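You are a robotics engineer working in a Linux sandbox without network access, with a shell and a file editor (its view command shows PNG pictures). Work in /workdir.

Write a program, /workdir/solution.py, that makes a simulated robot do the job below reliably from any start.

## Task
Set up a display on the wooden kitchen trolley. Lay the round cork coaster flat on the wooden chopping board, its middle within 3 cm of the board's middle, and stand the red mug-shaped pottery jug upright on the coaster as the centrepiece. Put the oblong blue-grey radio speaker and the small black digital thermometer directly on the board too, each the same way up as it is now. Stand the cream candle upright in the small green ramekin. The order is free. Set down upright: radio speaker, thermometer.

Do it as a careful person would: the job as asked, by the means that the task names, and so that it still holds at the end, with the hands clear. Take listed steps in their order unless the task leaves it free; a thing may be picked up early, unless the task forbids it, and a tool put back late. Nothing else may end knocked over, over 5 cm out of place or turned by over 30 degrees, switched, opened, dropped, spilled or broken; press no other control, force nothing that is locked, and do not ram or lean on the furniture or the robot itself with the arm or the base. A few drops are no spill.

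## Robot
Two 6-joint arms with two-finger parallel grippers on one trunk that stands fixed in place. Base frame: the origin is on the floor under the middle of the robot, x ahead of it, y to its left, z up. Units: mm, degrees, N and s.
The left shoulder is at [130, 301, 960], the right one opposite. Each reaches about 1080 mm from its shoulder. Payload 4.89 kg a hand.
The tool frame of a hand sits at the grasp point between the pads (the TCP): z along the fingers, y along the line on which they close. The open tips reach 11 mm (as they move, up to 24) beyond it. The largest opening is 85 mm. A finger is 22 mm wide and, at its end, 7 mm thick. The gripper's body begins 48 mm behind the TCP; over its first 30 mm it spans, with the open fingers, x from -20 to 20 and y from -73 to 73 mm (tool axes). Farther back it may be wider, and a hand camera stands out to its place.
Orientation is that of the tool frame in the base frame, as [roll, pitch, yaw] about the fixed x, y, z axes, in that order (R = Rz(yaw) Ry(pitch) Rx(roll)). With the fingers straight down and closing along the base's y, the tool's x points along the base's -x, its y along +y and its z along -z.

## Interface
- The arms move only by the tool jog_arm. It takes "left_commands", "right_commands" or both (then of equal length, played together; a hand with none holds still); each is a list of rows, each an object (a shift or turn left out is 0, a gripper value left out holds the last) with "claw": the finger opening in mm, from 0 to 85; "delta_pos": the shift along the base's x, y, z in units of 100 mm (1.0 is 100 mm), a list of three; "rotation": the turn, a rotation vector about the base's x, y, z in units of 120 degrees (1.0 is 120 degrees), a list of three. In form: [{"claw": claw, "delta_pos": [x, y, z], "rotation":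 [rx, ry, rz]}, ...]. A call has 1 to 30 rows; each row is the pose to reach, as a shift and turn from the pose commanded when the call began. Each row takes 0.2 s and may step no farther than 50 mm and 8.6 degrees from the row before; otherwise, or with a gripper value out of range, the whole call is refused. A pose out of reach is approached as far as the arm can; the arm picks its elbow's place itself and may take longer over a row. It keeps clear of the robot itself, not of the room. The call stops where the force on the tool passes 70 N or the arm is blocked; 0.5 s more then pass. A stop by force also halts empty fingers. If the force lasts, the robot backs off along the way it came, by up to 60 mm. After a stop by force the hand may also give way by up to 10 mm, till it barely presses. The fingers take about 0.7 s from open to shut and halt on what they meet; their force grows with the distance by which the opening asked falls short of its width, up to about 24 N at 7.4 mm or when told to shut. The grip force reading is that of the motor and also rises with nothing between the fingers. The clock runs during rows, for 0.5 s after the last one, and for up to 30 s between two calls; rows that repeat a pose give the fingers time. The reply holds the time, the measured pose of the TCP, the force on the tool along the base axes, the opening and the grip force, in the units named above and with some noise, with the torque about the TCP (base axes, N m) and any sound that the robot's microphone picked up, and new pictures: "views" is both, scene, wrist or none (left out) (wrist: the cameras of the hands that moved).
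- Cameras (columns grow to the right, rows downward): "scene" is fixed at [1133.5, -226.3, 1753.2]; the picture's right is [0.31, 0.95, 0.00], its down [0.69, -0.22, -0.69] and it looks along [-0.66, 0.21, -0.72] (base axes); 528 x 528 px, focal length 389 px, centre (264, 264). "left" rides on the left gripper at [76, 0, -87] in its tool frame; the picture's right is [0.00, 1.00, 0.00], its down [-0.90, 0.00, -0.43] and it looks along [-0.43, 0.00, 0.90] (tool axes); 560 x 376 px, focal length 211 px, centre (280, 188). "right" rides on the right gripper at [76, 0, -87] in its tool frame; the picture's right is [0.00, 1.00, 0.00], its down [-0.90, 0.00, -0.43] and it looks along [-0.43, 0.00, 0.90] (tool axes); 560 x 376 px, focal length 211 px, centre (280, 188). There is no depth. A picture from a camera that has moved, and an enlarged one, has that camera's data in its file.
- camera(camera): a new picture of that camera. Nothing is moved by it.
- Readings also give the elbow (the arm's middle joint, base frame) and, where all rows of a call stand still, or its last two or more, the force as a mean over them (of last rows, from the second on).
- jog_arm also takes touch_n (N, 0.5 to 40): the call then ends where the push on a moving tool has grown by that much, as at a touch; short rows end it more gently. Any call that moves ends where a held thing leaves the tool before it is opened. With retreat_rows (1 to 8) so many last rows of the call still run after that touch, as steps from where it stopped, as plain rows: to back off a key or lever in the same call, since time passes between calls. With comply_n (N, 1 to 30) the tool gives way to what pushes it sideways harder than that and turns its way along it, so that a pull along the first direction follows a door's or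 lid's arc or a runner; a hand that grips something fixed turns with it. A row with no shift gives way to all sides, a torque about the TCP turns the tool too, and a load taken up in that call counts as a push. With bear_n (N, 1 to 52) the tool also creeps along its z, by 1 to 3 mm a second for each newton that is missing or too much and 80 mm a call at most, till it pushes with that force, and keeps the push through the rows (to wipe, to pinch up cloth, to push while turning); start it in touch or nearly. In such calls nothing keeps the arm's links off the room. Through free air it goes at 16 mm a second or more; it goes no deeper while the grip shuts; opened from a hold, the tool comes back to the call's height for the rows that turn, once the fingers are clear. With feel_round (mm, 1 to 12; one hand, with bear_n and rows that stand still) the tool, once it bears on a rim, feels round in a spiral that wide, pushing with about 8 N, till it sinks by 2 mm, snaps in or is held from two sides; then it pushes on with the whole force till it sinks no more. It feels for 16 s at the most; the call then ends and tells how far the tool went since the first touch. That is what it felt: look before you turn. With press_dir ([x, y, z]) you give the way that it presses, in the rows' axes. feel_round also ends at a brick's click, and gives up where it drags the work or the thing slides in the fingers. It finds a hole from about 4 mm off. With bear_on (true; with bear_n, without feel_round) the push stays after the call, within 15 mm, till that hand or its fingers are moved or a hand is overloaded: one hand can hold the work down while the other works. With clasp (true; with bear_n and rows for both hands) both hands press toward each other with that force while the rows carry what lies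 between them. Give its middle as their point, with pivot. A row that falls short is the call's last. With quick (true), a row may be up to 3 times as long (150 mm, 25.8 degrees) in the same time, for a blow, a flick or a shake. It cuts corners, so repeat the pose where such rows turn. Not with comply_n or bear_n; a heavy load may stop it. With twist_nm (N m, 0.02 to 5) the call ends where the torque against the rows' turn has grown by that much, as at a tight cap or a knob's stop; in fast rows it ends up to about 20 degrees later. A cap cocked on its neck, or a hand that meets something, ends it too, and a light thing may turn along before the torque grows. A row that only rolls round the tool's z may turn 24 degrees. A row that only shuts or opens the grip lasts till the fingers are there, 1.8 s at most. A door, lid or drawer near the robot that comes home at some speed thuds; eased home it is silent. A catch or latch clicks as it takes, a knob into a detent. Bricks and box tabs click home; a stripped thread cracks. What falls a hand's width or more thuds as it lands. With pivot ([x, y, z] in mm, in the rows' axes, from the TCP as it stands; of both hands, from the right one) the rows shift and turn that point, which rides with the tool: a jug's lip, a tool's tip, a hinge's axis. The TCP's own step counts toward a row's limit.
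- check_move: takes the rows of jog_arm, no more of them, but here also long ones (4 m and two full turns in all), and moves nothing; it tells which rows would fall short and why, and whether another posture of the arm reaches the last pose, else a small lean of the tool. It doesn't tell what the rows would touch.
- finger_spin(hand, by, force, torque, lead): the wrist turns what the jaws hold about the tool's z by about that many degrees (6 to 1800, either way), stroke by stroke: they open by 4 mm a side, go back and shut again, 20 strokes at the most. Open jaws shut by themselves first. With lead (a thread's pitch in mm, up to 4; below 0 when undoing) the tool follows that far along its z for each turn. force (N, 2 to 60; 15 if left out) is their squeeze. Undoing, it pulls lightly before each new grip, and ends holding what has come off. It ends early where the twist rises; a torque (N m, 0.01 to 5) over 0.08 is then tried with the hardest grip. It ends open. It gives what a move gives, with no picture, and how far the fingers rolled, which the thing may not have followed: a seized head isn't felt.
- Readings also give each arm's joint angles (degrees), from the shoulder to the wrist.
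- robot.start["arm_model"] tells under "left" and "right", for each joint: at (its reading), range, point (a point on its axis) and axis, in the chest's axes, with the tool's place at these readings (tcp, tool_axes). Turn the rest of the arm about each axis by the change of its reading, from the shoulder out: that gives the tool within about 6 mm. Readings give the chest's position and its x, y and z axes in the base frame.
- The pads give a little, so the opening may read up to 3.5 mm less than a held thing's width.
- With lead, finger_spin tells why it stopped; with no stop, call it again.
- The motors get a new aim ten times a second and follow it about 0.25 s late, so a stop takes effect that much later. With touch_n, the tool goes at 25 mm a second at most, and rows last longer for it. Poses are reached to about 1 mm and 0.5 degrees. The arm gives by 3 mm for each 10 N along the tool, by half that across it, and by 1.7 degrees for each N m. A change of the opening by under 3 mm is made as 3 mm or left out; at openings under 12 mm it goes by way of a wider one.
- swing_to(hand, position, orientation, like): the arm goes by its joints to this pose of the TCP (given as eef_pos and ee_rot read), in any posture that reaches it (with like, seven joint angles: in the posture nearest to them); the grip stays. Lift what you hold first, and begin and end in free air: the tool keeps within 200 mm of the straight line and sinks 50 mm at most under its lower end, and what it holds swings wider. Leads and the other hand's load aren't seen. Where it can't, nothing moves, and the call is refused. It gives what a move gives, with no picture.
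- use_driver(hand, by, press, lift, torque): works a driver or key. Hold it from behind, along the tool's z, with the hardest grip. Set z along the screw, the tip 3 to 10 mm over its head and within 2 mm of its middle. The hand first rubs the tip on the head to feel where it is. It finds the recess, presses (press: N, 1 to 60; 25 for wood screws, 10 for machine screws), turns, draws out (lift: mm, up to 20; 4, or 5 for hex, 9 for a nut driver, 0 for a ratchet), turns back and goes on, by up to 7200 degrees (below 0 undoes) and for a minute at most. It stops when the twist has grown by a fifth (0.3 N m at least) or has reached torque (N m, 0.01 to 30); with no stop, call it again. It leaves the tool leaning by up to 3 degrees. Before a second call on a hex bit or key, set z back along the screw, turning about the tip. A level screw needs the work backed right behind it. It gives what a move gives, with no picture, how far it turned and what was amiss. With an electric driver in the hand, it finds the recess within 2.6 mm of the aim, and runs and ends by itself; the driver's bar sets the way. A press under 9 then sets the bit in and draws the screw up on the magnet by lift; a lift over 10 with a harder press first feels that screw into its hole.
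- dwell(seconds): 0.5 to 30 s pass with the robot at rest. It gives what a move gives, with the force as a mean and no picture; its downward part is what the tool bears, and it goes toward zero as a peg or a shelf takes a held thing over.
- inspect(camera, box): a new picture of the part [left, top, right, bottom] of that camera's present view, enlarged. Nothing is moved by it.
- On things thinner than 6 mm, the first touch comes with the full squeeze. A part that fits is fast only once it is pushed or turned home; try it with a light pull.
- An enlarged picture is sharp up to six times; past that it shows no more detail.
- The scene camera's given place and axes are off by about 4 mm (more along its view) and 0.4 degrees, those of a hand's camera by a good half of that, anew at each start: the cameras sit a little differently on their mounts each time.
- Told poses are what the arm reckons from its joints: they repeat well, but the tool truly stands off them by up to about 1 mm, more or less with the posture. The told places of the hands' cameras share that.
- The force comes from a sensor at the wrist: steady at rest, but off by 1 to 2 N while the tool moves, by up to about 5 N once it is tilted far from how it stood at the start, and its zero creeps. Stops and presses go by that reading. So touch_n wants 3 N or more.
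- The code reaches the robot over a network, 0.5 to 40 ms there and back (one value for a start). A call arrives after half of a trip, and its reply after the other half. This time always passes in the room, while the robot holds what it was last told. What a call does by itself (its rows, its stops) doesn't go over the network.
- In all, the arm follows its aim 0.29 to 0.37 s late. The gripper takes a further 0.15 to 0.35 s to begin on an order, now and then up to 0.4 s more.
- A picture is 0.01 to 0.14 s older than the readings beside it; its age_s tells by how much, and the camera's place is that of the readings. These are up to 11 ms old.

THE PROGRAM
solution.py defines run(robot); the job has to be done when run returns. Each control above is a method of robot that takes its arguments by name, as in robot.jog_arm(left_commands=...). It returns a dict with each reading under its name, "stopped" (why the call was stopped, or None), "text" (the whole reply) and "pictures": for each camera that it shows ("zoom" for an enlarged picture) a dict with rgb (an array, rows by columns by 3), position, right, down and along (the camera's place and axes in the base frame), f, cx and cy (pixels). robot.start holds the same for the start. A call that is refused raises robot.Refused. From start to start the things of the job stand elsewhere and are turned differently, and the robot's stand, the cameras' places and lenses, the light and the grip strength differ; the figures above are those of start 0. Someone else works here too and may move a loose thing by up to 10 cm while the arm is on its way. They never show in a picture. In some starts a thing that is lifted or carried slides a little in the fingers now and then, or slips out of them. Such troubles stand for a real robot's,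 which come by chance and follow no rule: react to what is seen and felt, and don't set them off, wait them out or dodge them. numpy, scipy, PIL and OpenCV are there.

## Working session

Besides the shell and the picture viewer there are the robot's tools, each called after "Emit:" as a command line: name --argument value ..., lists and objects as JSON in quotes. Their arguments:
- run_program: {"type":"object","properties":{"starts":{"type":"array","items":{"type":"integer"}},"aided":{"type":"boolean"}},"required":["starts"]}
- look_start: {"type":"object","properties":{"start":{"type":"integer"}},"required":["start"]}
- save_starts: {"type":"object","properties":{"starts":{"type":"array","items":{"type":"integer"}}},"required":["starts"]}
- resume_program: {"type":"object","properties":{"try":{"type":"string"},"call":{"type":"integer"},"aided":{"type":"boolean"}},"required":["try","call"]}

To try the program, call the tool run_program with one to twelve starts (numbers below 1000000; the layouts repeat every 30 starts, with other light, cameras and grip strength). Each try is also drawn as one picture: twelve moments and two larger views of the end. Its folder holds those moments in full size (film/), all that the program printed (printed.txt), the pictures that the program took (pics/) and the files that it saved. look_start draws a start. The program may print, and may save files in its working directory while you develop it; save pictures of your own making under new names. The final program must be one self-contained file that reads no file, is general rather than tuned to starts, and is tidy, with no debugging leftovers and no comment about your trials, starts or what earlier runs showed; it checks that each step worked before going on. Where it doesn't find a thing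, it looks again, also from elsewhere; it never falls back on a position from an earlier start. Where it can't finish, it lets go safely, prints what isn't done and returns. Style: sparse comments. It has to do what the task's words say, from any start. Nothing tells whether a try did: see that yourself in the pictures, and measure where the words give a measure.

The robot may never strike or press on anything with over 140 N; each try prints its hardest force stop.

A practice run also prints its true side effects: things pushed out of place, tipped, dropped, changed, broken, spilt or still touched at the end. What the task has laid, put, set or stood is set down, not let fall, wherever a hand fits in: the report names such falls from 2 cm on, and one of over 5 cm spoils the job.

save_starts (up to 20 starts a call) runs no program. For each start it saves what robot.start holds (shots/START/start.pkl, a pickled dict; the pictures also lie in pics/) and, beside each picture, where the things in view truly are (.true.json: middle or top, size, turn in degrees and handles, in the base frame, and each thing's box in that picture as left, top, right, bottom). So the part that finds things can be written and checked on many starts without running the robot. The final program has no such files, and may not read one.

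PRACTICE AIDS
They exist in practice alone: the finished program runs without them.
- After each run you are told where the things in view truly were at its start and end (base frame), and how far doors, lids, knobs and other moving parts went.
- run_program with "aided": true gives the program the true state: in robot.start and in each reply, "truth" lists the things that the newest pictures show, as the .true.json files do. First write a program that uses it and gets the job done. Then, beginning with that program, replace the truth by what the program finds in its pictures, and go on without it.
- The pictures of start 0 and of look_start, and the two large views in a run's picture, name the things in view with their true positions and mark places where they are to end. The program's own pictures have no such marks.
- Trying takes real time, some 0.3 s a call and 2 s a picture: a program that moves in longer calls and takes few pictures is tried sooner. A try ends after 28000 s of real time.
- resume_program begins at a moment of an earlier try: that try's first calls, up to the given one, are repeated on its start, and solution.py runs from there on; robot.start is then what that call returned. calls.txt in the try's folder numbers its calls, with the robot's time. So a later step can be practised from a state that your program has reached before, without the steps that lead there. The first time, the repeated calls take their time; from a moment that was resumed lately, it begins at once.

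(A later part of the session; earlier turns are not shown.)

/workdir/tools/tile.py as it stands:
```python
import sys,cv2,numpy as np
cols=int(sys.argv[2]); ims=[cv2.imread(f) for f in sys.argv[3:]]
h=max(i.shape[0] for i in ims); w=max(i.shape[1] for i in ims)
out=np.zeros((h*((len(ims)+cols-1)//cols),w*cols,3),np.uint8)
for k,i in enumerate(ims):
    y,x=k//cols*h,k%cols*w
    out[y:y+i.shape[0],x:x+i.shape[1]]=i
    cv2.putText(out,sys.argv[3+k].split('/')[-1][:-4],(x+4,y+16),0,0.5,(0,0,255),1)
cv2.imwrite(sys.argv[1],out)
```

View /workdir/runs/036_start422/film.png

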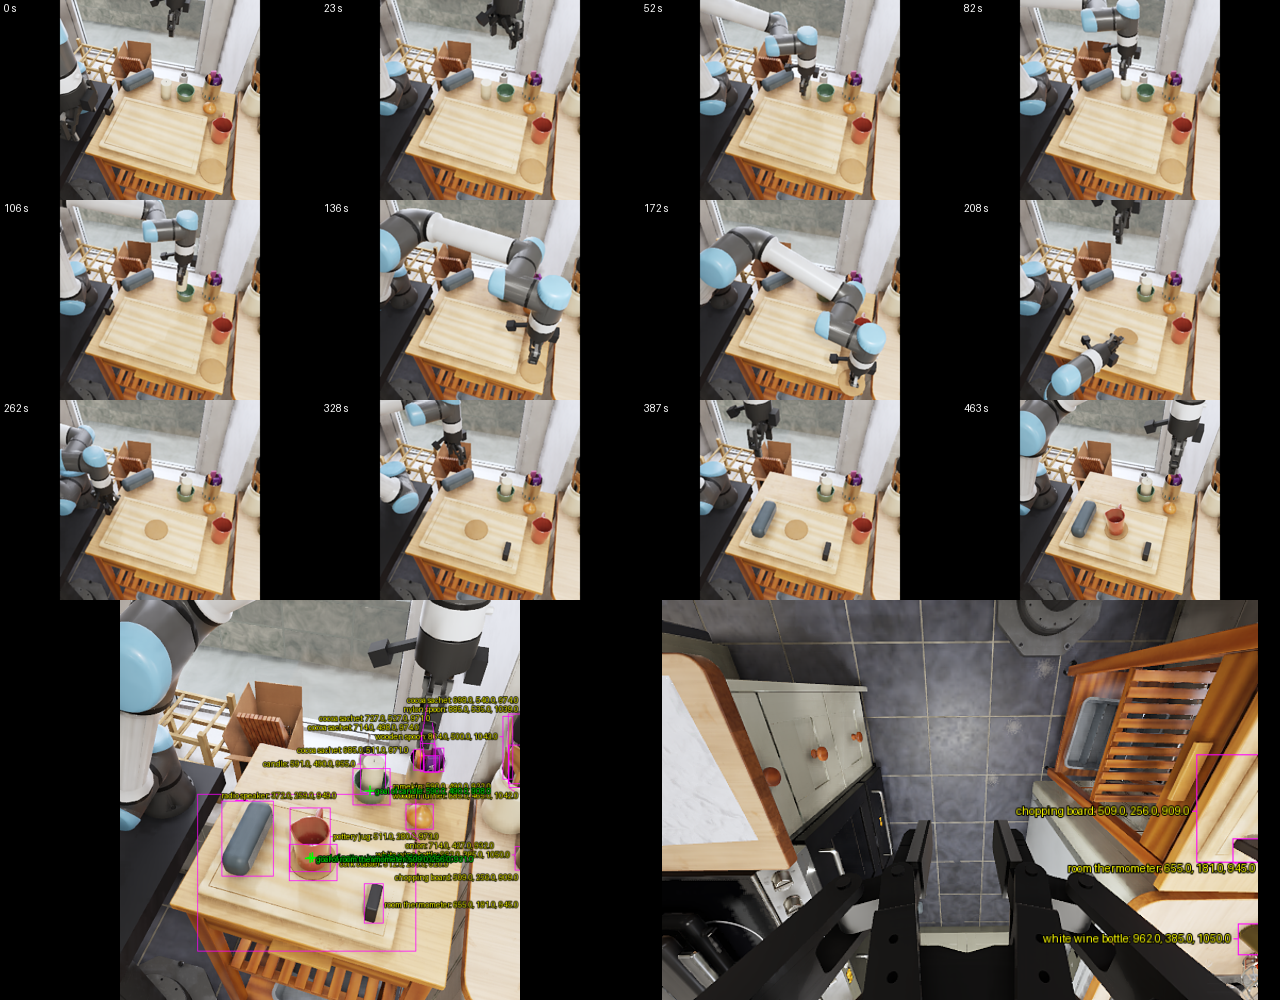

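Emit:
run_program --starts '[430,431,432,433,434,435,436,437,438,439]'

```text
start 430: the program ran to its end; ended at 433 s after 258 calls; force stops 0; side effects: none; picture: runs/037_start430/film.png
truly, at the start (base frame, mm): cork coaster middle [815.0, 100.0, 902.0], turned 0.0 degrees; chopping board middle [559.0, 206.0, 909.0], turned -2.0 degrees; pottery jug middle [820.0, 271.0, 950.0], turned 90.0 degrees; radio speaker middle [470.0, 495.0, 931.0], turned 0.0 degrees; room thermometer middle [338.0, 459.0, 927.0], turned -119.0 degrees; candle middle [456.0, 401.0, 950.0], turned 32.0 degrees; ramekin middle [651.0, 413.0, 922.0], turned 89.0 degrees; cocoa sachet middle [735.0, 461.0, 971.0], turned -69.0 degrees; cocoa sachet middle [748.0, 490.0, 974.0], turned -159.0 degrees; cocoa sachet middle [764.0, 448.0, 974.0], turned 21.0 degrees; cocoa sachet middle [777.0, 477.0, 971.0], turned 111.0 degrees; sachet tin middle [756.0, 469.0, 957.0], turned -2.0 degrees; onion middle [763.0, 377.0, 932.0], turned 0.0 degrees; wooden spoon middle [914.0, 450.0, 1043.0], turned -180.0 degrees; kitchen trolley drawer middle [590.0, 209.0, 804.0], slid to 0.0 (shut 0.0, open 280.0); nylon spoon middle [935.0, 485.0, 1039.0], turned 120.0 degrees
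truly, at the end (base frame, mm): cork coaster middle [560.0, 207.0, 920.0], turned 1.0 degrees; chopping board middle [559.0, 206.0, 909.0], turned -2.0 degrees; pottery jug middle [558.0, 229.0, 973.0], turned 90.0 degrees; radio speaker middle [422.0, 209.0, 949.0], turned 88.0 degrees; room thermometer middle [706.0, 130.0, 945.0], turned -92.0 degrees; candle middle [653.0, 414.0, 955.0], turned 31.0 degrees; ramekin middle [651.0, 413.0, 922.0], turned 90.0 degrees
truly, parts that move: kitchen trolley drawer slides from 0 (shut) to 280 (open) mm: 0 at the start, 0 to 0 on the way, 0 at the end
The display is set up.

start 431: the program ran to its end; ended at 441 s after 260 calls; force stops 0; side effects: none; picture: runs/037_start431/film.png
truly, at the start (base frame, mm): cork coaster middle [815.0, 100.0, 902.0], turned 0.0 degrees; chopping board middle [559.0, 206.0, 909.0], turned -2.0 degrees; pottery jug middle [820.0, 271.0, 950.0], turned 90.0 degrees; radio speaker middle [470.0, 495.0, 931.0], turned 0.0 degrees; room thermometer middle [546.0, 418.0, 927.0], turned 117.0 degrees; candle middle [473.0, 418.0, 950.0], turned 146.0 degrees; ramekin middle [647.0, 463.0, 922.0], turned -81.0 degrees; cocoa sachet middle [735.0, 461.0, 971.0], turned -69.0 degrees; cocoa sachet middle [748.0, 490.0, 974.0], turned -159.0 degrees; cocoa sachet middle [764.0, 448.0, 974.0], turned 21.0 degrees; sachet tin middle [756.0, 469.0, 957.0], turned -2.0 degrees; cocoa sachet middle [777.0, 477.0, 971.0], turned 111.0 degrees; onion middle [763.0, 377.0, 932.0], turned 0.0 degrees; wooden spoon middle [914.0, 450.0, 1043.0], turned -180.0 degrees; nylon spoon middle [935.0, 485.0, 1039.0], turned 120.0 degrees; wooden turner middle [935.0, 415.0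, 1042.0], turned -126.0 degrees
truly, at the end (base frame, mm): cork coaster middle [560.0, 206.0, 920.0], turned 1.0 degrees; chopping board middle [559.0, 206.0, 909.0], turned -2.0 degrees; pottery jug middle [560.0, 232.0, 973.0], turned 91.0 degrees; radio speaker middle [422.0, 212.0, 949.0], turned 88.0 degrees; room thermometer middle [705.0, 131.0, 945.0], turned 88.0 degrees; candle middle [645.0, 467.0, 955.0], turned 131.0 degrees; ramekin middle [647.0, 463.0, 922.0], turned -81.0 degrees
truly, parts that move: kitchen trolley drawer slides from 0 (shut) to 280 (open) mm: 0 at the start, 0 to 0 on the way, 0 at the end
The display is set up.

start 432: the program ran to its end; ended at 415 s after 247 calls; force stops 0; side effects: none; picture: runs/037_start432/film.png
truly, at the start (base frame, mm): cork coaster middle [815.0, 100.0, 902.0], turned 0.0 degrees; chopping board middle [559.0, 206.0, 909.0], turned -2.0 degrees; pottery jug middle [820.0, 271.0, 950.0], turned 90.0 degrees; radio speaker middle [455.0, 494.0, 931.0], turned -174.0 degrees; room thermometer middle [416.0, 396.0, 927.0], turned 83.0 degrees; candle middle [543.0, 406.0, 950.0], turned -3.0 degrees; ramekin middle [640.0, 440.0, 922.0], turned 0.0 degrees; cocoa sachet middle [735.0, 461.0, 971.0], turned -69.0 degrees; cocoa sachet middle [748.0, 490.0, 974.0], turned -159.0 degrees
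truly, at the end (base frame, mm): cork coaster middle [559.0, 207.0, 920.0], turned 1.0 degrees; chopping board middle [559.0, 206.0, 909.0], turned -2.0 degrees; pottery jug middle [560.0, 233.0, 973.0], turned 89.0 degrees; radio speaker middle [423.0, 210.0, 949.0], turned -92.0 degrees; room thermometer middle [707.0, 130.0, 945.0], turned 88.0 degrees; candle middle [641.0, 443.0, 955.0], turned -2.0 degrees; ramekin middle [640.0, 440.0, 922.0], turned 0.0 degrees
truly, parts that move: kitchen trolley drawer slides from 0 (shut) to 280 (open) mm: 0 at the start, 0 to 0 on the way, 0 at the end
The display is set up.

start 433: the program ran to its end; ended at 432 s after 273 calls; force stops 0; side effects: none; picture: runs/037_start433/film.png
truly, at the start (base frame, mm): cork coaster middle [815.0, 100.0, 902.0], turned 0.0 degrees; chopping board middle [495.0, 187.0, 909.0], turned 10.0 degrees; pottery jug middle [820.0, 271.0, 950.0], turned 90.0 degrees; radio speaker middle [470.0, 495.0, 931.0], turned 0.0 degrees; room thermometer middle [351.0, 498.0, 927.0], turned 84.0 degrees; candle middle [489.0, 417.0, 950.0], turned 3.0 degrees; ramekin middle [634.0, 473.0, 922.0], turned -20.0 degrees; cocoa sachet middle [735.0, 461.0, 971.0], turned -69.0 degrees; cocoa sachet middle [748.0, 490.0, 974.0], turned -159.0 degrees; cocoa sachet middle [764.0, 448.0, 974.0], turned 21.0 degrees; sachet tin middle [756.0, 469.0, 957.0], turned -2.0 degrees; cocoa sachet middle [777.0, 477.0, 971.0], turned 111.0 degrees; onion middle [763.0, 377.0, 932.0], turned 0.0 degrees
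truly, at the end (base frame, mm): cork coaster middle [495.0, 187.0, 920.0], turned 2.0 degrees; chopping board middle [495.0, 187.0, 909.0], turned 10.0 degrees; pottery jug middle [494.0, 207.0, 973.0], turned 95.0 degrees; radio speaker middle [360.0, 165.0, 949.0], turned -80.0 degrees; room thermometer middle [652.0, 145.0, 945.0], turned 100.0 degrees; candle middle [635.0, 474.0, 955.0], turned 3.0 degrees; ramekin middle [634.0, 473.0, 922.0], turned -20.0 degrees; wooden turner middle [935.0, 415.0, 1042.0], turned -126.0 degrees; wooden spoon middle [914.0, 450.0, 1043.0], turned -180.0 degrees; cocoa sachet middle [764.0, 448.0, 974.0], turned 21.0 degrees; cocoa sachet middle [735.0, 461.0, 971.0], turned -69.0 degrees; cocoa sachet middle [748.0, 490.0, 974.0], turned -159.0 degrees; cocoa sachet middle [777.0, 477.0, 971.0], turned 111.0 degrees; onion middle [763.0, 377.0, 932.0], turned 0.0 degrees; nylon spoon middle [935.0, 485.0, 1039.0], turned 120.0 degrees; sachet tin middle [756.0, 469.0, 957.0], turned -2.0 degrees
truly, parts that move: kitchen trolley drawer slides from 0 (shut) to 280 (open) mm: 0 at the start, 0 to 0 on the way, 0 at the end
The display is set up.

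start 434: the program ran to its end; ended at 466 s after 283 calls; force stops 0; side effects: none; picture: runs/037_start434/film.png
truly, at the start (base frame, mm): cork coaster middle [815.0, 100.0, 902.0], turned 0.0 degrees; chopping board middle [559.0, 206.0, 909.0], turned -2.0 degrees; pottery jug middle [820.0, 271.0, 950.0], turned 90.0 degrees; radio speaker middle [470.0, 495.0, 931.0], turned 0.0 degrees; room thermometer middle [352.0, 416.0, 927.0], turned 113.0 degrees; candle middle [460.0, 409.0, 950.0], turned 121.0 degrees; ramekin middle [630.0, 469.0, 922.0], turned -135.0 degrees; cocoa sachet middle [735.0, 461.0, 971.0], turned -69.0 degrees
truly, at the end (base frame, mm): cork coaster middle [560.0, 209.0, 920.0], turned 1.0 degrees; chopping board middle [559.0, 206.0, 909.0], turned -2.0 degrees; pottery jug middle [560.0, 228.0, 973.0], turned 96.0 degrees; radio speaker middle [424.0, 208.0, 949.0], turned 88.0 degrees; room thermometer middle [706.0, 130.0, 945.0], turned 88.0 degrees; candle middle [631.0, 471.0, 955.0], turned 121.0 degrees; ramekin middle [630.0, 469.0, 922.0], turned -135.0 degrees
truly, parts that move: kitchen trolley drawer slides from 0 (shut) to 280 (open) mm: 0 at the start, 0 to 0 on the way, 0 at the end
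Looking again: the jug slides too far in the fingers.
The display is set up.

start 435: the program ran to its end; ended at 409 s after 255 calls; force stops 0; side effects: none; picture: runs/037_start435/film.png
truly, at the start (base frame, mm): cork coaster middle [815.0, 79.0, 902.0], turned 163.0 degrees; chopping board middle [490.0, 214.0, 909.0], turned 179.0 degrees; pottery jug middle [804.0, 246.0, 950.0], turned 11.0 degrees; radio speaker middle [470.0, 495.0, 931.0], turned 0.0 degrees; room thermometer middle [337.0, 461.0, 927.0], turned -110.0 degrees; candle middle [490.0, 415.0, 950.0], turned 172.0 degrees; ramekin middle [635.0, 470.0, 922.0], turned 110.0 degrees; cocoa sachet middle [735.0, 461.0, 971.0], turned -69.0 degrees; cocoa sachet middle [748.0, 490.0, 974.0], turned -159.0 degrees; cocoa sachet middle [764.0, 448.0, 974.0], turned 21.0 degrees; sachet tin middle [756.0, 469.0, 957.0], turned -2.0 degrees; cocoa sachet middle [777.0, 477.0, 971.0], turned 111.0 degrees; onion middle [763.0, 377.0, 932.0], turned 0.0 degrees
truly, at the end (base frame, mm): cork coaster middle [490.0, 213.0, 920.0], turned 164.0 degrees; chopping board middle [490.0, 214.0, 909.0], turned 179.0 degrees; pottery jug middle [509.0, 217.0, 973.0], turned 12.0 degrees; radio speaker middle [352.0, 213.0, 949.0], turned 89.0 degrees; room thermometer middle [637.0, 141.0, 945.0], turned -91.0 degrees; candle middle [633.0, 473.0, 955.0], turned -174.0 degrees; ramekin middle [635.0, 470.0, 922.0], turned 110.0 degrees; wooden turner middle [935.0, 415.0, 1042.0], turned -126.0 degrees; wooden spoon middle [914.0, 450.0, 1043.0], turned -180.0 degrees; cocoa sachet middle [764.0, 448.0, 974.0], turned 21.0 degrees; cocoa sachet middle [735.0, 461.0,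 971.0], turned -69.0 degrees; cocoa sachet middle [748.0, 490.0, 974.0], turned -159.0 degrees; cocoa sachet middle [777.0, 477.0, 971.0], turned 111.0 degrees; onion middle [764.0, 377.0, 932.0], turned 0.0 degrees; wooden spoon middle [976.0, 414.0, 1043.0], turned -60.0 degrees; nylon spoon middle [935.0, 485.0, 1039.0], turned 120.0 degrees
truly, parts that move: kitchen trolley drawer slides from 0 (shut) to 280 (open) mm: 0 at the start, 0 to 0 on the way, 0 at the end
The display is set up.

start 436: the program ran to its end; ended at 422 s after 254 calls; force stops 0; side effects: none; picture: runs/037_start436/film.png
truly, at the start (base frame, mm): cork coaster middle [815.0, 150.0, 902.0], turned 0.0 degrees; chopping board middle [559.0, 256.0, 909.0], turned -2.0 degrees; pottery jug middle [820.0, 321.0, 950.0], turned 90.0 degrees; radio speaker middle [409.0, 546.0, 931.0], turned 6.0 degrees; room thermometer middle [551.0, 454.0, 927.0], turned 169.0 degrees; candle middle [464.0, 454.0, 950.0], turned 117.0 degrees; ramekin middle [642.0, 471.0, 922.0], turned -4.0 degrees; cocoa sachet middle [735.0, 511.0, 971.0], turned -69.0 degrees; cocoa sachet middle [748.0, 540.0, 974.0], turned -159.0 degrees; cocoa sachet middle [764.0, 498.0, 974.0], turned 21.0 degrees; sachet tin middle [756.0, 519.0, 957.0], turned -2.0 degrees; cocoa sachet middle [777.0, 527.0, 971.0], turned 111.0 degrees; onion middle [763.0, 427.0, 932.0], turned 0.0 degrees
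truly, at the end (base frame, mm): cork coaster middle [560.0, 256.0, 920.0], turned 1.0 degrees; chopping board middle [559.0, 256.0, 909.0], turned -2.0 degrees; pottery jug middle [559.0, 278.0, 973.0], turned 91.0 degrees; radio speaker middle [422.0, 261.0, 949.0], turned 88.0 degrees; room thermometer middle [705.0, 181.0, 945.0], turned 88.0 degrees; candle middle [643.0, 474.0, 955.0], turned 118.0 degrees; ramekin middle [642.0, 471.0, 922.0], turned -4.0 degrees
truly, parts that move: kitchen trolley drawer slides from 0 (shut) to 280 (open) mm: 0 at the start, 0 to 0 on the way, 0 at the end
The display is set up.

start 437: the program ran to its end; ended at 400 s after 246 calls; force stops 0; side effects: none; picture: runs/037_start437/film.png
truly, at the start (base frame, mm): cork coaster middle [815.0, 100.0, 902.0], turned 0.0 degrees; chopping board middle [559.0, 206.0, 909.0], turned -2.0 degrees; pottery jug middle [820.0, 271.0, 950.0], turned 90.0 degrees; radio speaker middle [470.0, 495.0, 931.0], turned 0.0 degrees; room thermometer middle [399.0, 413.0, 927.0], turned 113.0 degrees; candle middle [519.0, 416.0, 950.0], turned -16.0 degrees; ramekin middle [628.0, 450.0, 922.0], turned -123.0 degrees; cocoa sachet middle [735.0, 461.0, 971.0], turned -69.0 degrees; cocoa sachet middle [748.0, 490.0, 974.0], turned -159.0 degrees; cocoa sachet middle [764.0, 448.0, 974.0], turned 21.0 degrees; sachet tin middle [756.0, 469.0, 957.0], turned -2.0 degrees; cocoa sachet middle [777.0, 477.0, 971.0], turned 111.0 degrees
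truly, at the end (base frame, mm): cork coaster middle [559.0, 207.0, 920.0], turned 1.0 degrees; chopping board middle [559.0, 206.0, 909.0], turned -2.0 degrees; pottery jug middle [559.0, 229.0, 973.0], turned 90.0 degrees; radio speaker middle [421.0, 212.0, 949.0], turned 88.0 degrees; room thermometer middle [704.0, 130.0, 945.0], turned 88.0 degrees; candle middle [627.0, 452.0, 955.0], turned -17.0 degrees; ramekin middle [628.0, 450.0, 922.0], turned -123.0 degrees
truly, parts that move: kitchen trolley drawer slides from 0 (shut) to 280 (open) mm: 0 at the start, 0 to 0 on the way, 0 at the end; dishwasher power button slides from 0 (shut) to 3 (open) mm: -0 at the start, -0 to -0 on the way, -0 at the end
The display is set up.

start 438: the program ran to its end; ended at 470 s after 276 calls; force stops 0; side effects: none; picture: runs/037_start438/film.png
truly, at the start (base frame, mm): cork coaster middle [815.0, 150.0, 902.0], turned 0.0 degrees; chopping board middle [498.0, 210.0, 909.0], turned 179.0 degrees; pottery jug middle [829.0, 293.0, 950.0], turned 104.0 degrees; radio speaker middle [470.0, 545.0, 931.0], turned 0.0 degrees; room thermometer middle [390.0, 442.0, 927.0], turned -72.0 degrees; candle middle [550.0, 456.0, 950.0], turned -108.0 degrees; ramekin middle [648.0, 467.0, 922.0], turned -90.0 degrees
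truly, at the end (base frame, mm): cork coaster middle [499.0, 212.0, 920.0], turned 2.0 degrees; chopping board middle [498.0, 210.0, 909.0], turned 179.0 degrees; pottery jug middle [492.0, 234.0, 973.0], turned 105.0 degrees; radio speaker middle [361.0, 213.0, 949.0], turned 89.0 degrees; room thermometer middle [647.0, 138.0, 945.0], turned -91.0 degrees; candle middle [649.0, 468.0, 955.0], turned -108.0 degrees; ramekin middle [648.0, 467.0, 922.0], turned -90.0 degrees; wooden turner middle [935.0, 465.0, 1042.0], turned -126.0 degrees; cocoa sachet middle [764.0, 498.0, 974.0], turned 21.0 degrees; cocoa sachet middle [735.0, 511.0, 971.0], turned -69.0 degrees; onion middle [764.0, 427.0, 932.0], turned 0.0 degrees; cocoa sachet middle [748.0, 540.0, 974.0], turned -159.0 degrees; cocoa sachet middle [777.0, 527.0, 971.0], turned 111.0 degrees; sachet tin middle [756.0, 519.0, 957.0], turned -2.0 degrees; white wine bottle middle [1012.0, 385.0, 1050.0], turned 25.0 degrees
truly, parts that move: kitchen trolley drawer slides from 0 (shut) to 280 (open) mm: 0 at the start, 0 to 0 on the way, 0 at the end
The display is set up.

start 439: the program ran to its end; ended at 437 s after 267 calls; force stops 0; side effects: none; picture: runs/037_start439/film.png
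truly, at the start (base frame, mm): cork coaster middle [789.0, 79.0, 902.0], turned 56.0 degrees; chopping board middle [483.0, 195.0, 909.0], turned -4.0 degrees; pottery jug middle [820.0, 271.0, 950.0], turned 90.0 degrees; radio speaker middle [470.0, 495.0, 931.0], turned 0.0 degrees; room thermometer middle [344.0, 482.0, 927.0], turned -74.0 degrees; candle middle [450.0, 415.0, 950.0], turned 115.0 degrees; ramekin middle [633.0, 491.0, 922.0], turned 2.0 degrees; cocoa sachet middle [735.0, 461.0, 971.0], turned -69.0 degrees; cocoa sachet middle [748.0, 490.0, 974.0], turned -159.0 degrees; cocoa sachet middle [764.0, 448.0, 974.0], turned 21.0 degrees; sachet tin middle [756.0, 469.0, 957.0], turned -2.0 degrees
truly, at the end (base frame, mm): cork coaster middle [483.0, 195.0, 920.0], turned 57.0 degrees; chopping board middle [483.0, 195.0, 909.0], turned -4.0 degrees; pottery jug middle [482.0, 219.0, 973.0], turned 91.0 degrees; radio speaker middle [347.0, 204.0, 949.0], turned 86.0 degrees; room thermometer middle [625.0, 116.0, 945.0], turned -95.0 degrees; candle middle [634.0, 493.0, 955.0], turned 114.0 degrees; ramekin middle [633.0, 491.0, 922.0], turned 2.0 degrees; wooden turner middle [935.0, 415.0, 1042.0], turned -126.0 degrees; wooden spoon middle [914.0, 450.0, 1043.0], turned -180.0 degrees; cocoa sachet middle [764.0, 448.0, 974.0], turned 21.0 degrees; cocoa sachet middle [735.0, 461.0, 971.0], turned -69.0 degrees; cocoa sachet middle [748.0, 490.0, 974.0], turned -159.0 degrees; cocoa sachet middle [777.0, 477.0, 971.0], turned 111.0 degrees; onion middle [763.0, 377.0, 932.0], turned 0.0 degrees; wooden spoon middle [976.0, 414.0, 1043.0], turned -60.0 degrees; nylon spoon middle [935.0, 485.0, 1039.0], turned 120.0 degrees
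truly, parts that move: kitchen trolley drawer slides from 0 (shut) to 280 (open) mm: 0 at the start, 0 to 0 on the way, 0 at the end
The display is set up.
```

```bash
cd /workdir; cmp solution.py solution_ok_036.py
```

```text
(no output)
```

Emit:
run_program --starts '[440,441,442,443,444,445,446,447,448,449]'

```text
start 440: the program ran to its end; ended at 430 s after 254 calls; force stops 0; side effects: none; picture: runs/038_start440/film.png
truly, at the start (base frame, mm): cork coaster middle [815.0, 150.0, 902.0], turned 0.0 degrees; chopping board middle [559.0, 256.0, 909.0], turned -2.0 degrees; pottery jug middle [820.0, 321.0, 950.0], turned 90.0 degrees; radio speaker middle [470.0, 545.0, 931.0], turned 0.0 degrees; room thermometer middle [409.0, 455.0, 927.0], turned 96.0 degrees; candle middle [520.0, 450.0, 950.0], turned 0.0 degrees; ramekin middle [628.0, 519.0, 922.0], turned -133.0 degrees; cocoa sachet middle [735.0, 511.0, 971.0], turned -69.0 degrees; cocoa sachet middle [748.0, 540.0, 974.0], turned -159.0 degrees; cocoa sachet middle [764.0, 498.0, 974.0], turned 21.0 degrees; cocoa sachet middle [777.0, 527.0, 971.0], turned 111.0 degrees; sachet tin middle [756.0, 519.0, 957.0], turned -2.0 degrees; onion middle [763.0, 427.0, 932.0], turned 0.0 degrees; wooden spoon middle [914.0, 500.0, 1043.0], turned -180.0 degrees
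truly, at the end (base frame, mm): cork coaster middle [562.0, 262.0, 920.0], turned 0.0 degrees; chopping board middle [559.0, 256.0, 909.0], turned -2.0 degrees; pottery jug middle [559.0, 282.0, 973.0], turned 93.0 degrees; radio speaker middle [422.0, 259.0, 949.0], turned 88.0 degrees; room thermometer middle [706.0, 181.0, 945.0], turned 88.0 degrees; candle middle [630.0, 519.0, 955.0], turned 0.0 degrees; ramekin middle [628.0, 519.0, 922.0], turned -133.0 degrees
truly, parts that move: kitchen trolley drawer slides from 0 (shut) to 280 (open) mm: 0 at the start, 0 to 0 on the way, 0 at the end
The display is set up.

start 441: the program ran to its end; ended at 455 s after 275 calls; force stops 0; side effects: none; picture: runs/038_start441/film.png
truly, at the start (base frame, mm): cork coaster middle [815.0, 100.0, 902.0], turned 0.0 degrees; chopping board middle [559.0, 206.0, 909.0], turned -2.0 degrees; pottery jug middle [820.0, 271.0, 950.0], turned 90.0 degrees; radio speaker middle [470.0, 495.0, 931.0], turned 0.0 degrees; room thermometer middle [349.0, 451.0, 927.0], turned -91.0 degrees; candle middle [410.0, 415.0, 950.0], turned 73.0 degrees; ramekin middle [654.0, 487.0, 922.0], turned 179.0 degrees; cocoa sachet middle [735.0, 461.0, 971.0], turned -69.0 degrees; cocoa sachet middle [748.0, 490.0, 974.0], turned -159.0 degrees; cocoa sachet middle [764.0, 448.0, 974.0], turned 21.0 degrees; sachet tin middle [756.0, 469.0, 957.0], turned -2.0 degrees; cocoa sachet middle [777.0, 477.0, 971.0], turned 111.0 degrees; kitchen trolley drawer middle [590.0, 209.0, 804.0], slid to 0.0 (shut 0.0, open 280.0); onion middle [763.0, 377.0, 932.0], turned 0.0 degrees
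truly, at the end (base frame, mm): cork coaster middle [561.0, 209.0, 920.0], turned 1.0 degrees; chopping board middle [559.0, 206.0, 909.0], turned -2.0 degrees; pottery jug middle [560.0, 232.0, 973.0], turned 91.0 degrees; radio speaker middle [423.0, 210.0, 949.0], turned 88.0 degrees; room thermometer middle [703.0, 133.0, 945.0], turned -92.0 degrees; candle middle [656.0, 490.0, 955.0], turned 90.0 degrees; ramekin middle [654.0, 487.0, 922.0], turned 179.0 degrees
truly, parts that move: kitchen trolley drawer slides from 0 (shut) to 280 (open) mm: 0 at the start, 0 to 0 on the way, 0 at the end
The display is set up.

start 442: the program ran to its end; ended at 459 s after 272 calls; force stops 0; side effects: none; picture: runs/038_start442/film.png
truly, at the start (base frame, mm): cork coaster middle [815.0, 100.0, 902.0], turned 0.0 degrees; chopping board middle [526.0, 151.0, 909.0], turned -4.0 degrees; pottery jug middle [828.0, 229.0, 950.0], turned 87.0 degrees; radio speaker middle [470.0, 495.0, 931.0], turned 0.0 degrees; room thermometer middle [387.0, 337.0, 927.0], turned 21.0 degrees; candle middle [497.0, 402.0, 950.0], turned 111.0 degrees; ramekin middle [629.0, 443.0, 922.0], turned -105.0 degrees; cocoa sachet middle [748.0, 490.0, 974.0], turned -159.0 degrees; cocoa sachet middle [735.0, 461.0, 971.0], turned -69.0 degrees; cocoa sachet middle [764.0, 448.0, 974.0], turned 21.0 degrees; cocoa sachet middle [777.0, 477.0, 971.0], turned 111.0 degrees; sachet tin middle [756.0, 469.0, 957.0], turned -2.0 degrees; onion middle [763.0, 377.0, 932.0], turned 0.0 degrees; utensil crock middle [955.0, 450.0, 972.0], turned 0.0 degrees
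truly, at the end (base frame, mm): cork coaster middle [526.0, 152.0, 920.0], turned 1.0 degrees; chopping board middle [526.0, 151.0, 909.0], turned -4.0 degrees; pottery jug middle [523.0, 175.0, 973.0], turned 91.0 degrees; radio speaker middle [387.0, 159.0, 949.0], turned 86.0 degrees; room thermometer middle [667.0, 70.0, 945.0], turned 86.0 degrees; candle middle [631.0, 443.0, 955.0], turned 112.0 degrees; ramekin middle [629.0, 443.0, 922.0], turned -105.0 degrees; cocoa sachet middle [764.0, 448.0, 974.0], turned 21.0 degrees; cocoa sachet middle [735.0, 461.0, 971.0], turned -69.0 degrees; cocoa sachet middle [748.0, 490.0, 974.0], turned -159.0 degrees; cocoa sachet middle [777.0, 477.0, 971.0], turned 111.0 degrees; onion middle [764.0, 377.0, 932.0], turned 0.0 degrees; sachet tin middle [756.0, 469.0, 957.0], turned -2.0 degrees; white wine bottle middle [1012.0, 335.0, 1050.0], turned 25.0 degrees
The display is set up.

start 443: the program ran to its end; ended at 414 s after 242 calls; force stops 0; side effects: none; picture: runs/038_start443/film.png
truly, at the start (base frame, mm): cork coaster middle [815.0, 100.0, 902.0], turned 0.0 degrees; chopping board middle [559.0, 206.0, 909.0], turned -2.0 degrees; pottery jug middle [820.0, 271.0, 950.0], turned 90.0 degrees; radio speaker middle [470.0, 495.0, 931.0], turned 0.0 degrees; room thermometer middle [418.0, 423.0, 927.0], turned 130.0 degrees; candle middle [520.0, 400.0, 950.0], turned 0.0 degrees; ramekin middle [618.0, 433.0, 922.0], turned -79.0 degrees; cocoa sachet middle [735.0, 461.0, 971.0], turned -69.0 degrees; cocoa sachet middle [748.0, 490.0, 974.0], turned -159.0 degrees; cocoa sachet middle [764.0, 448.0, 974.0], turned 21.0 degrees; sachet tin middle [756.0, 469.0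, 957.0], turned -2.0 degrees; cocoa sachet middle [777.0, 477.0, 971.0], turned 111.0 degrees
truly, at the end (base frame, mm): cork coaster middle [559.0, 208.0, 920.0], turned 2.0 degrees; chopping board middle [559.0, 206.0, 909.0], turned -2.0 degrees; pottery jug middle [559.0, 230.0, 973.0], turned 90.0 degrees; radio speaker middle [423.0, 207.0, 949.0], turned 88.0 degrees; room thermometer middle [706.0, 129.0, 945.0], turned 88.0 degrees; candle middle [619.0, 434.0, 955.0], turned 0.0 degrees; ramekin middle [618.0, 433.0, 922.0], turned -79.0 degrees
truly, parts that move: kitchen trolley drawer slides from 0 (shut) to 280 (open) mm: 0 at the start, 0 to 0 on the way, 0 at the end
The display is set up.

start 444: the program ran to its end; ended at 438 s after 265 calls; force stops 0; side effects: none; picture: runs/038_start444/film.png
truly, at the start (base frame, mm): cork coaster middle [815.0, 100.0, 902.0], turned 0.0 degrees; chopping board middle [490.0, 168.0, 909.0], turned 6.0 degrees; pottery jug middle [820.0, 271.0, 950.0], turned 90.0 degrees; radio speaker middle [463.0, 478.0, 931.0], turned 175.0 degrees; room thermometer middle [415.0, 382.0, 927.0], turned -169.0 degrees; candle middle [490.0, 396.0, 950.0], turned 163.0 degrees; ramekin middle [644.0, 388.0, 922.0], turned 0.0 degrees; cocoa sachet middle [748.0, 490.0, 974.0], turned -159.0 degrees; cocoa sachet middle [735.0, 461.0, 971.0], turned -69.0 degrees; cocoa sachet middle [764.0, 448.0, 974.0], turned 21.0 degrees; cocoa sachet middle [777.0, 477.0, 971.0], turned 111.0 degrees; sachet tin middle [756.0, 469.0, 957.0], turned -2.0 degrees; onion middle [763.0, 377.0, 932.0], turned 0.0 degrees
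truly, at the end (base frame, mm): cork coaster middle [491.0, 167.0, 920.0], turned 3.0 degrees; chopping board middle [490.0, 168.0, 909.0], turned 6.0 degrees; pottery jug middle [489.0, 188.0, 973.0], turned 91.0 degrees; radio speaker middle [352.0, 152.0, 949.0], turned 96.0 degrees; room thermometer middle [642.0, 111.0, 945.0], turned -84.0 degrees; candle middle [647.0, 388.0, 955.0], turned 163.0 degrees; ramekin middle [644.0, 388.0, 922.0], turned 0.0 degrees; wooden turner middle [935.0, 415.0, 1042.0], turned -126.0 degrees; wooden spoon middle [914.0, 450.0, 1043.0], turned -180.0 degrees; cocoa sachet middle [764.0, 448.0, 974.0], turned 21.0 degrees; cocoa sachet middle [735.0, 461.0, 971.0], turned -69.0 degrees; cocoa sachet middle [748.0, 490.0, 974.0], turned -159.0 degrees; cocoa sachet middle [777.0, 477.0, 971.0], turned 111.0 degrees; onion middle [764.0, 377.0, 932.0], turned 0.0 degrees; nylon spoon middle [935.0, 485.0, 1039.0], turned 120.0 degrees; sachet tin middle [756.0, 469.0, 957.0], turned -2.0 degrees
truly, parts that move: kitchen trolley drawer slides from 0 (shut) to 280 (open) mm: 0 at the start, 0 to 0 on the way, 0 at the end
The display is set up.

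start 445: the program ran to its end; ended at 440 s after 267 calls; force stops 0; side effects: none; picture: runs/038_start445/film.png
truly, at the start (base frame, mm): cork coaster middle [815.0, 150.0, 902.0], turned 0.0 degrees; chopping board middle [559.0, 256.0, 909.0], turned -2.0 degrees; pottery jug middle [820.0, 321.0, 950.0], turned 90.0 degrees; radio speaker middle [403.0, 556.0, 931.0], turned 177.0 degrees; room thermometer middle [478.0, 483.0, 927.0], turned 3.0 degrees; candle middle [552.0, 475.0, 950.0], turned -90.0 degrees; ramekin middle [640.0, 490.0, 922.0], turned 0.0 degrees; cocoa sachet middle [735.0, 511.0, 971.0], turned -69.0 degrees
truly, at the end (base frame, mm): cork coaster middle [561.0, 257.0, 920.0], turned 1.0 degrees; chopping board middle [559.0, 256.0, 909.0], turned -2.0 degrees; pottery jug middle [560.0, 279.0, 973.0], turned 92.0 degrees; radio speaker middle [422.0, 259.0, 949.0], turned -92.0 degrees; room thermometer middle [707.0, 183.0, 945.0], turned 88.0 degrees; candle middle [641.0, 493.0, 955.0], turned -90.0 degrees; ramekin middle [640.0, 490.0, 922.0], turned 0.0 degrees
truly, parts that move: kitchen trolley drawer slides from 0 (shut) to 280 (open) mm: 0 at the start, 0 to 0 on the way, 0 at the end
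Looking again: the candle slides too far in the fingers.
The display is set up.

start 446: the program ran to its end; ended at 430 s after 259 calls; force stops 0; side effects: none; picture: runs/038_start446/film.png
truly, at the start (base frame, mm): cork coaster middle [765.0, 150.0, 902.0], turned 0.0 degrees; chopping board middle [509.0, 256.0, 909.0], turned -2.0 degrees; pottery jug middle [770.0, 321.0, 950.0], turned 90.0 degrees; radio speaker middle [420.0, 545.0, 931.0], turned 0.0 degrees; room thermometer middle [294.0, 455.0, 927.0], turned -45.0 degrees; candle middle [402.0, 465.0, 950.0], turned 68.0 degrees; ramekin middle [582.0, 532.0, 922.0], turned 17.0 degrees; cocoa sachet middle [685.0, 511.0, 971.0], turned -69.0 degrees; cocoa sachet middle [698.0, 540.0, 974.0], turned -159.0 degrees; cocoa sachet middle [714.0, 498.0, 974.0], turned 21.0 degrees; cocoa sachet middle [727.0, 527.0, 971.0], turned 111.0 degrees; sachet tin middle [706.0, 519.0, 957.0], turned -2.0 degrees; wooden spoon middle [864.0, 500.0, 1043.0], turned -180.0 degrees; onion middle [713.0, 427.0, 932.0], turned 0.0 degrees; nylon spoon middle [885.0, 535.0, 1039.0], turned 120.0 degrees; wooden turner middle [885.0, 465.0, 1042.0], turned -126.0 degrees
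truly, at the end (base frame, mm): cork coaster middle [508.0, 256.0, 920.0], turned 1.0 degrees; chopping board middle [509.0, 256.0, 909.0], turned -2.0 degrees; pottery jug middle [508.0, 279.0, 973.0], turned 87.0 degrees; radio speaker middle [369.0, 262.0, 949.0], turned 88.0 degrees; room thermometer middle [654.0, 181.0, 945.0], turned -92.0 degrees; candle middle [579.0, 532.0, 955.0], turned 69.0 degrees; ramekin middle [582.0, 532.0, 922.0], turned 17.0 degrees; wooden turner middle [885.0, 465.0, 1042.0], turned -126.0 degrees; wooden spoon middle [864.0, 500.0, 1043.0], turned -180.0 degrees; wooden spoon middle [926.0, 464.0, 1043.0], turned -60.0 degrees; cocoa sachet middle [714.0, 498.0, 974.0], turned 21.0 degrees; cocoa sachet middle [685.0, 511.0, 971.0], turned -69.0 degrees; nylon spoon middle [885.0, 535.0, 1039.0], turned 120.0 degrees; onion middle [714.0, 427.0, 932.0], turned 0.0 degrees; cocoa sachet middle [727.0, 527.0, 971.0], turned 111.0 degrees; cocoa sachet middle [698.0, 540.0, 974.0], turned -159.0 degrees
truly, parts that move: kitchen trolley drawer slides from 0 (shut) to 280 (open) mm: 0 at the start, 0 to 0 on the way, 0 at the end
The display is set up.

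start 447: the program ran to its end; ended at 428 s after 254 calls; force stops 0; side effects: none; picture: runs/038_start447/film.png
truly, at the start (base frame, mm): cork coaster middle [815.0, 100.0, 902.0], turned 0.0 degrees; chopping board middle [559.0, 206.0, 909.0], turned -2.0 degrees; pottery jug middle [820.0, 271.0, 950.0], turned 90.0 degrees; radio speaker middle [499.0, 486.0, 931.0], turned -1.0 degrees; room thermometer middle [392.0, 417.0, 927.0], turned -141.0 degrees; candle middle [478.0, 403.0, 950.0], turned -61.0 degrees; ramekin middle [640.0, 440.0, 922.0], turned 0.0 degrees; cocoa sachet middle [748.0, 490.0, 974.0], turned -159.0 degrees; cocoa sachet middle [735.0, 461.0, 971.0], turned -69.0 degrees; cocoa sachet middle [764.0, 448.0, 974.0], turned 21.0 degrees; cocoa sachet middle [777.0, 477.0, 971.0], turned 111.0 degrees; sachet tin middle [756.0, 469.0, 957.0], turned -2.0 degrees; onion middle [763.0, 377.0, 932.0], turned 0.0 degrees; wooden spoon middle [914.0, 450.0, 1043.0], turned -180.0 degrees
truly, at the end (base frame, mm): cork coaster middle [560.0, 208.0, 920.0], turned 1.0 degrees; chopping board middle [559.0, 206.0, 909.0], turned -2.0 degrees; pottery jug middle [558.0, 229.0, 973.0], turned 90.0 degrees; radio speaker middle [420.0, 213.0, 949.0], turned 88.0 degrees; room thermometer middle [703.0, 130.0, 945.0], turned -92.0 degrees; candle middle [640.0, 442.0, 955.0], turned -60.0 degrees; ramekin middle [640.0, 440.0, 922.0], turned 0.0 degrees
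truly, parts that move: kitchen trolley drawer slides from 0 (shut) to 280 (open) mm: 0 at the start, 0 to 0 on the way, 0 at the end
The display is set up.

start 448: the program ran to its end; ended at 429 s after 252 calls; force stops 0; side effects: none; picture: runs/038_start448/film.png
truly, at the start (base frame, mm): cork coaster middle [815.0, 150.0, 902.0], turned 0.0 degrees; chopping board middle [559.0, 256.0, 909.0], turned -2.0 degrees; pottery jug middle [820.0, 321.0, 950.0], turned 90.0 degrees; radio speaker middle [479.0, 545.0, 931.0], turned 1.0 degrees; room thermometer middle [531.0, 453.0, 927.0], turned 158.0 degrees; candle middle [452.0, 447.0, 950.0], turned -120.0 degrees; ramekin middle [640.0, 490.0, 922.0], turned 0.0 degrees; cocoa sachet middle [735.0, 511.0, 971.0], turned -69.0 degrees; cocoa sachet middle [748.0, 540.0, 974.0], turned -159.0 degrees; cocoa sachet middle [764.0, 498.0, 974.0], turned 21.0 degrees; cocoa sachet middle [777.0, 527.0, 971.0], turned 111.0 degrees; sachet tin middle [756.0, 519.0, 957.0], turned -2.0 degrees; onion middle [763.0, 427.0, 932.0], turned 0.0 degrees
truly, at the end (base frame, mm): cork coaster middle [559.0, 256.0, 920.0], turned 1.0 degrees; chopping board middle [559.0, 256.0, 909.0], turned -2.0 degrees; pottery jug middle [556.0, 275.0, 973.0], turned 90.0 degrees; radio speaker middle [420.0, 259.0, 949.0], turned 88.0 degrees; room thermometer middle [705.0, 179.0, 945.0], turned 88.0 degrees; candle middle [641.0, 490.0, 955.0], turned -120.0 degrees; ramekin middle [640.0, 490.0, 922.0], turned 0.0 degrees
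truly, parts that move: kitchen trolley drawer slides from 0 (shut) to 280 (open) mm: 0 at the start, 0 to 0 on the way, 0 at the end
The display is set up.

start 449: the program ran to its end; ended at 425 s after 258 calls; force stops 0; side effects: none; picture: runs/038_start449/film.png
truly, at the start (base frame, mm): cork coaster middle [815.0, 100.0, 902.0], turned 0.0 degrees; chopping board middle [559.0, 206.0, 909.0], turned -2.0 degrees; pottery jug middle [820.0, 271.0, 950.0], turned 90.0 degrees; radio speaker middle [470.0, 495.0, 931.0], turned 0.0 degrees; room thermometer middle [391.0, 418.0, 927.0], turned 8.0 degrees; candle middle [520.0, 400.0, 950.0], turned 0.0 degrees; ramekin middle [637.0, 458.0, 922.0], turned 109.0 degrees; cocoa sachet middle [735.0, 461.0, 971.0], turned -69.0 degrees; cocoa sachet middle [748.0, 490.0, 974.0], turned -159.0 degrees; cocoa sachet middle [764.0, 448.0, 974.0], turned 21.0 degrees; cocoa sachet middle [777.0, 477.0, 971.0], turned 111.0 degrees; sachet tin middle [756.0, 469.0, 957.0], turned -2.0 degrees; onion middle [763.0, 377.0, 932.0], turned 0.0 degrees; wooden spoon middle [914.0, 450.0, 1043.0], turned -180.0 degrees; nylon spoon middle [935.0, 485.0, 1039.0], turned 120.0 degrees; wooden turner middle [935.0, 415.0, 1042.0], turned -126.0 degrees
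truly, at the end (base frame, mm): cork coaster middle [559.0, 208.0, 920.0], turned 1.0 degrees; chopping board middle [559.0, 206.0, 909.0], turned -2.0 degrees; pottery jug middle [558.0, 228.0, 973.0], turned 93.0 degrees; radio speaker middle [420.0, 213.0, 949.0], turned 88.0 degrees; room thermometer middle [703.0, 132.0, 945.0], turned 88.0 degrees; candle middle [638.0, 459.0, 955.0], turned -3.0 degrees; ramekin middle [637.0, 458.0, 922.0], turned 109.0 degrees
truly, parts that move: kitchen trolley drawer slides from 0 (shut) to 280 (open) mm: 0 at the start, 0 to 0 on the way, 0 at the end
The display is set up.
```

```bash
cd /workdir; cmp solution.py solution_ok_036.py && cmp solution.py runs/038_start449/solution.py && echo same; grep -n "^import\|^from\|print(\|open(\|truth" solution.py; grep -c "#" solution.py; awk 'length>130' solution.py | wc -l; grep -H "Looking" runs/03[678]*/printed.txt; ls runs/038_start445/film | tail -3; python3 tools/tile.py out/a.png 5 $(for d in runs/038_start44*; do ls $d/film/* | grep -v "left\|right" | sort | tail -1; done)
```

```text
same
6:from dataclasses import dataclass, field, replace
8:import cv2
9:import numpy as np
10:from scipy.optimize import least_squares
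11:from scipy.spatial.transform import Rotation
329:def footprint(shape, yaw):
371:        distance = footprint(shape, yaw)
792:        self.thing, self.grip, self.imprint = thing, grip, Imprint(view, thing, others)
1288:                print(f"Looking again: {trouble}.")
1296:    print("Not done: " + ", ".join(todo) if todo else "The display is set up.")
5
0
runs/036_start422/printed.txt:Looking again: the candle slides too far in the fingers.
runs/036_start423/printed.txt:Looking again: the thermometer slides too far in the fingers.
runs/036_start427/printed.txt:Looking again: the thermometer slides too far in the fingers.
runs/037_start434/printed.txt:Looking again: the jug slides too far in the fingers.
runs/038_start445/printed.txt:Looking again: the candle slides too far in the fingers.
09_307s.png
10_386s.png
11_440s.png
```

View /workdir/out/a.png

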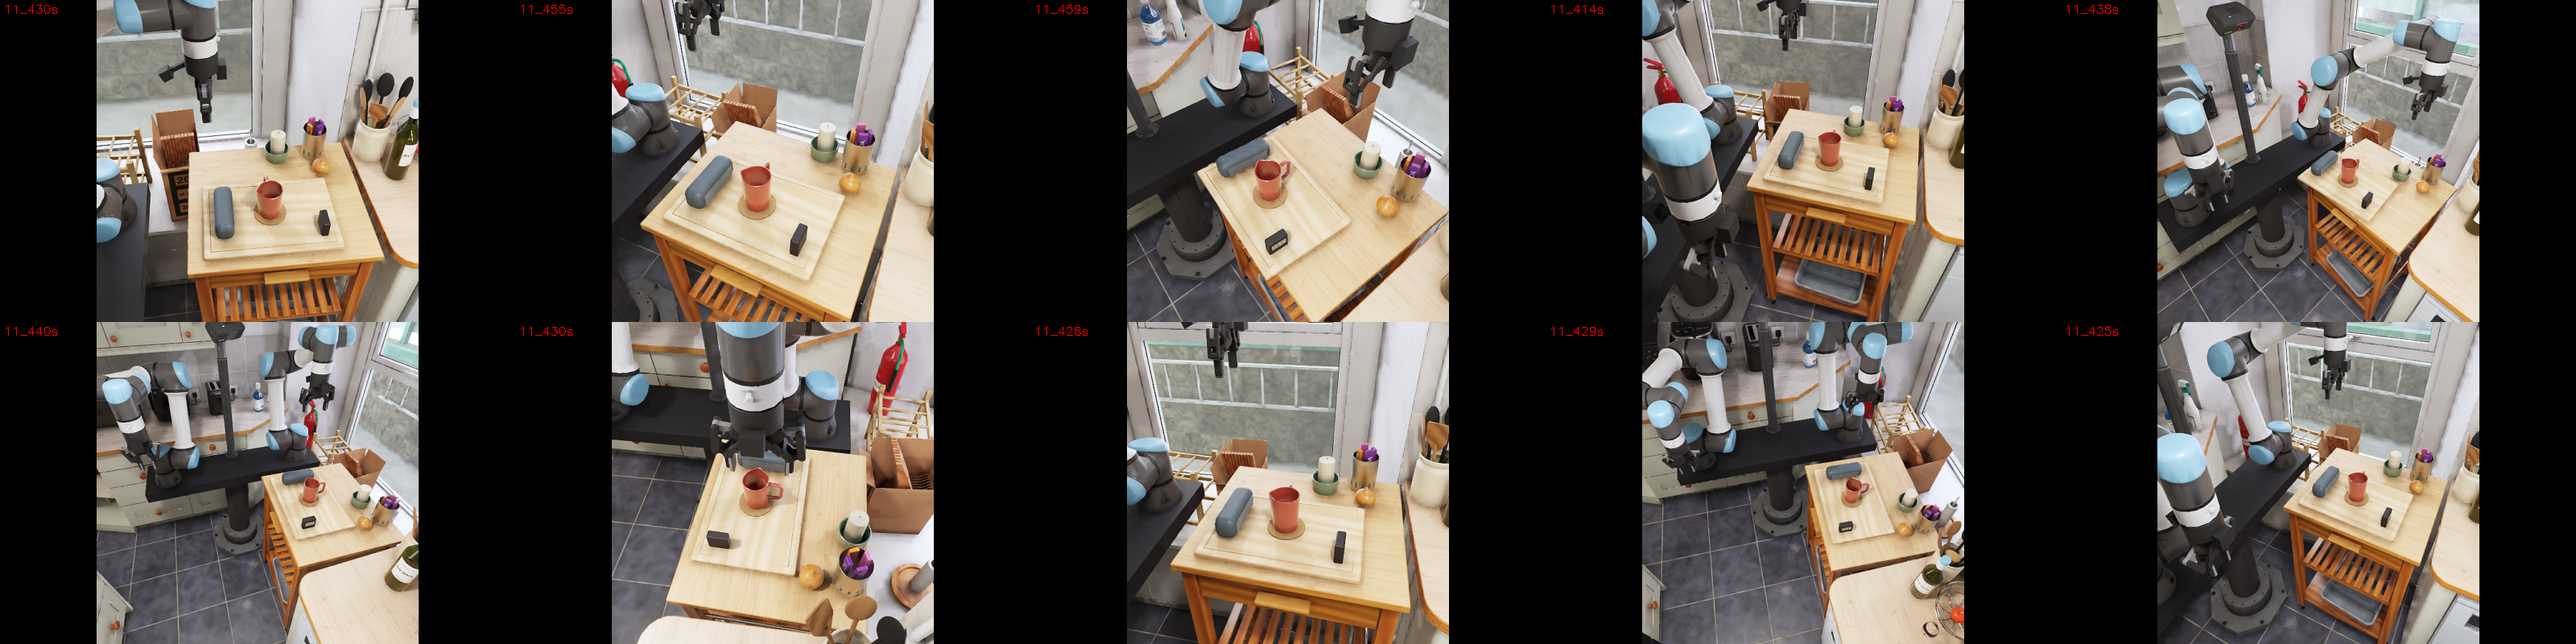

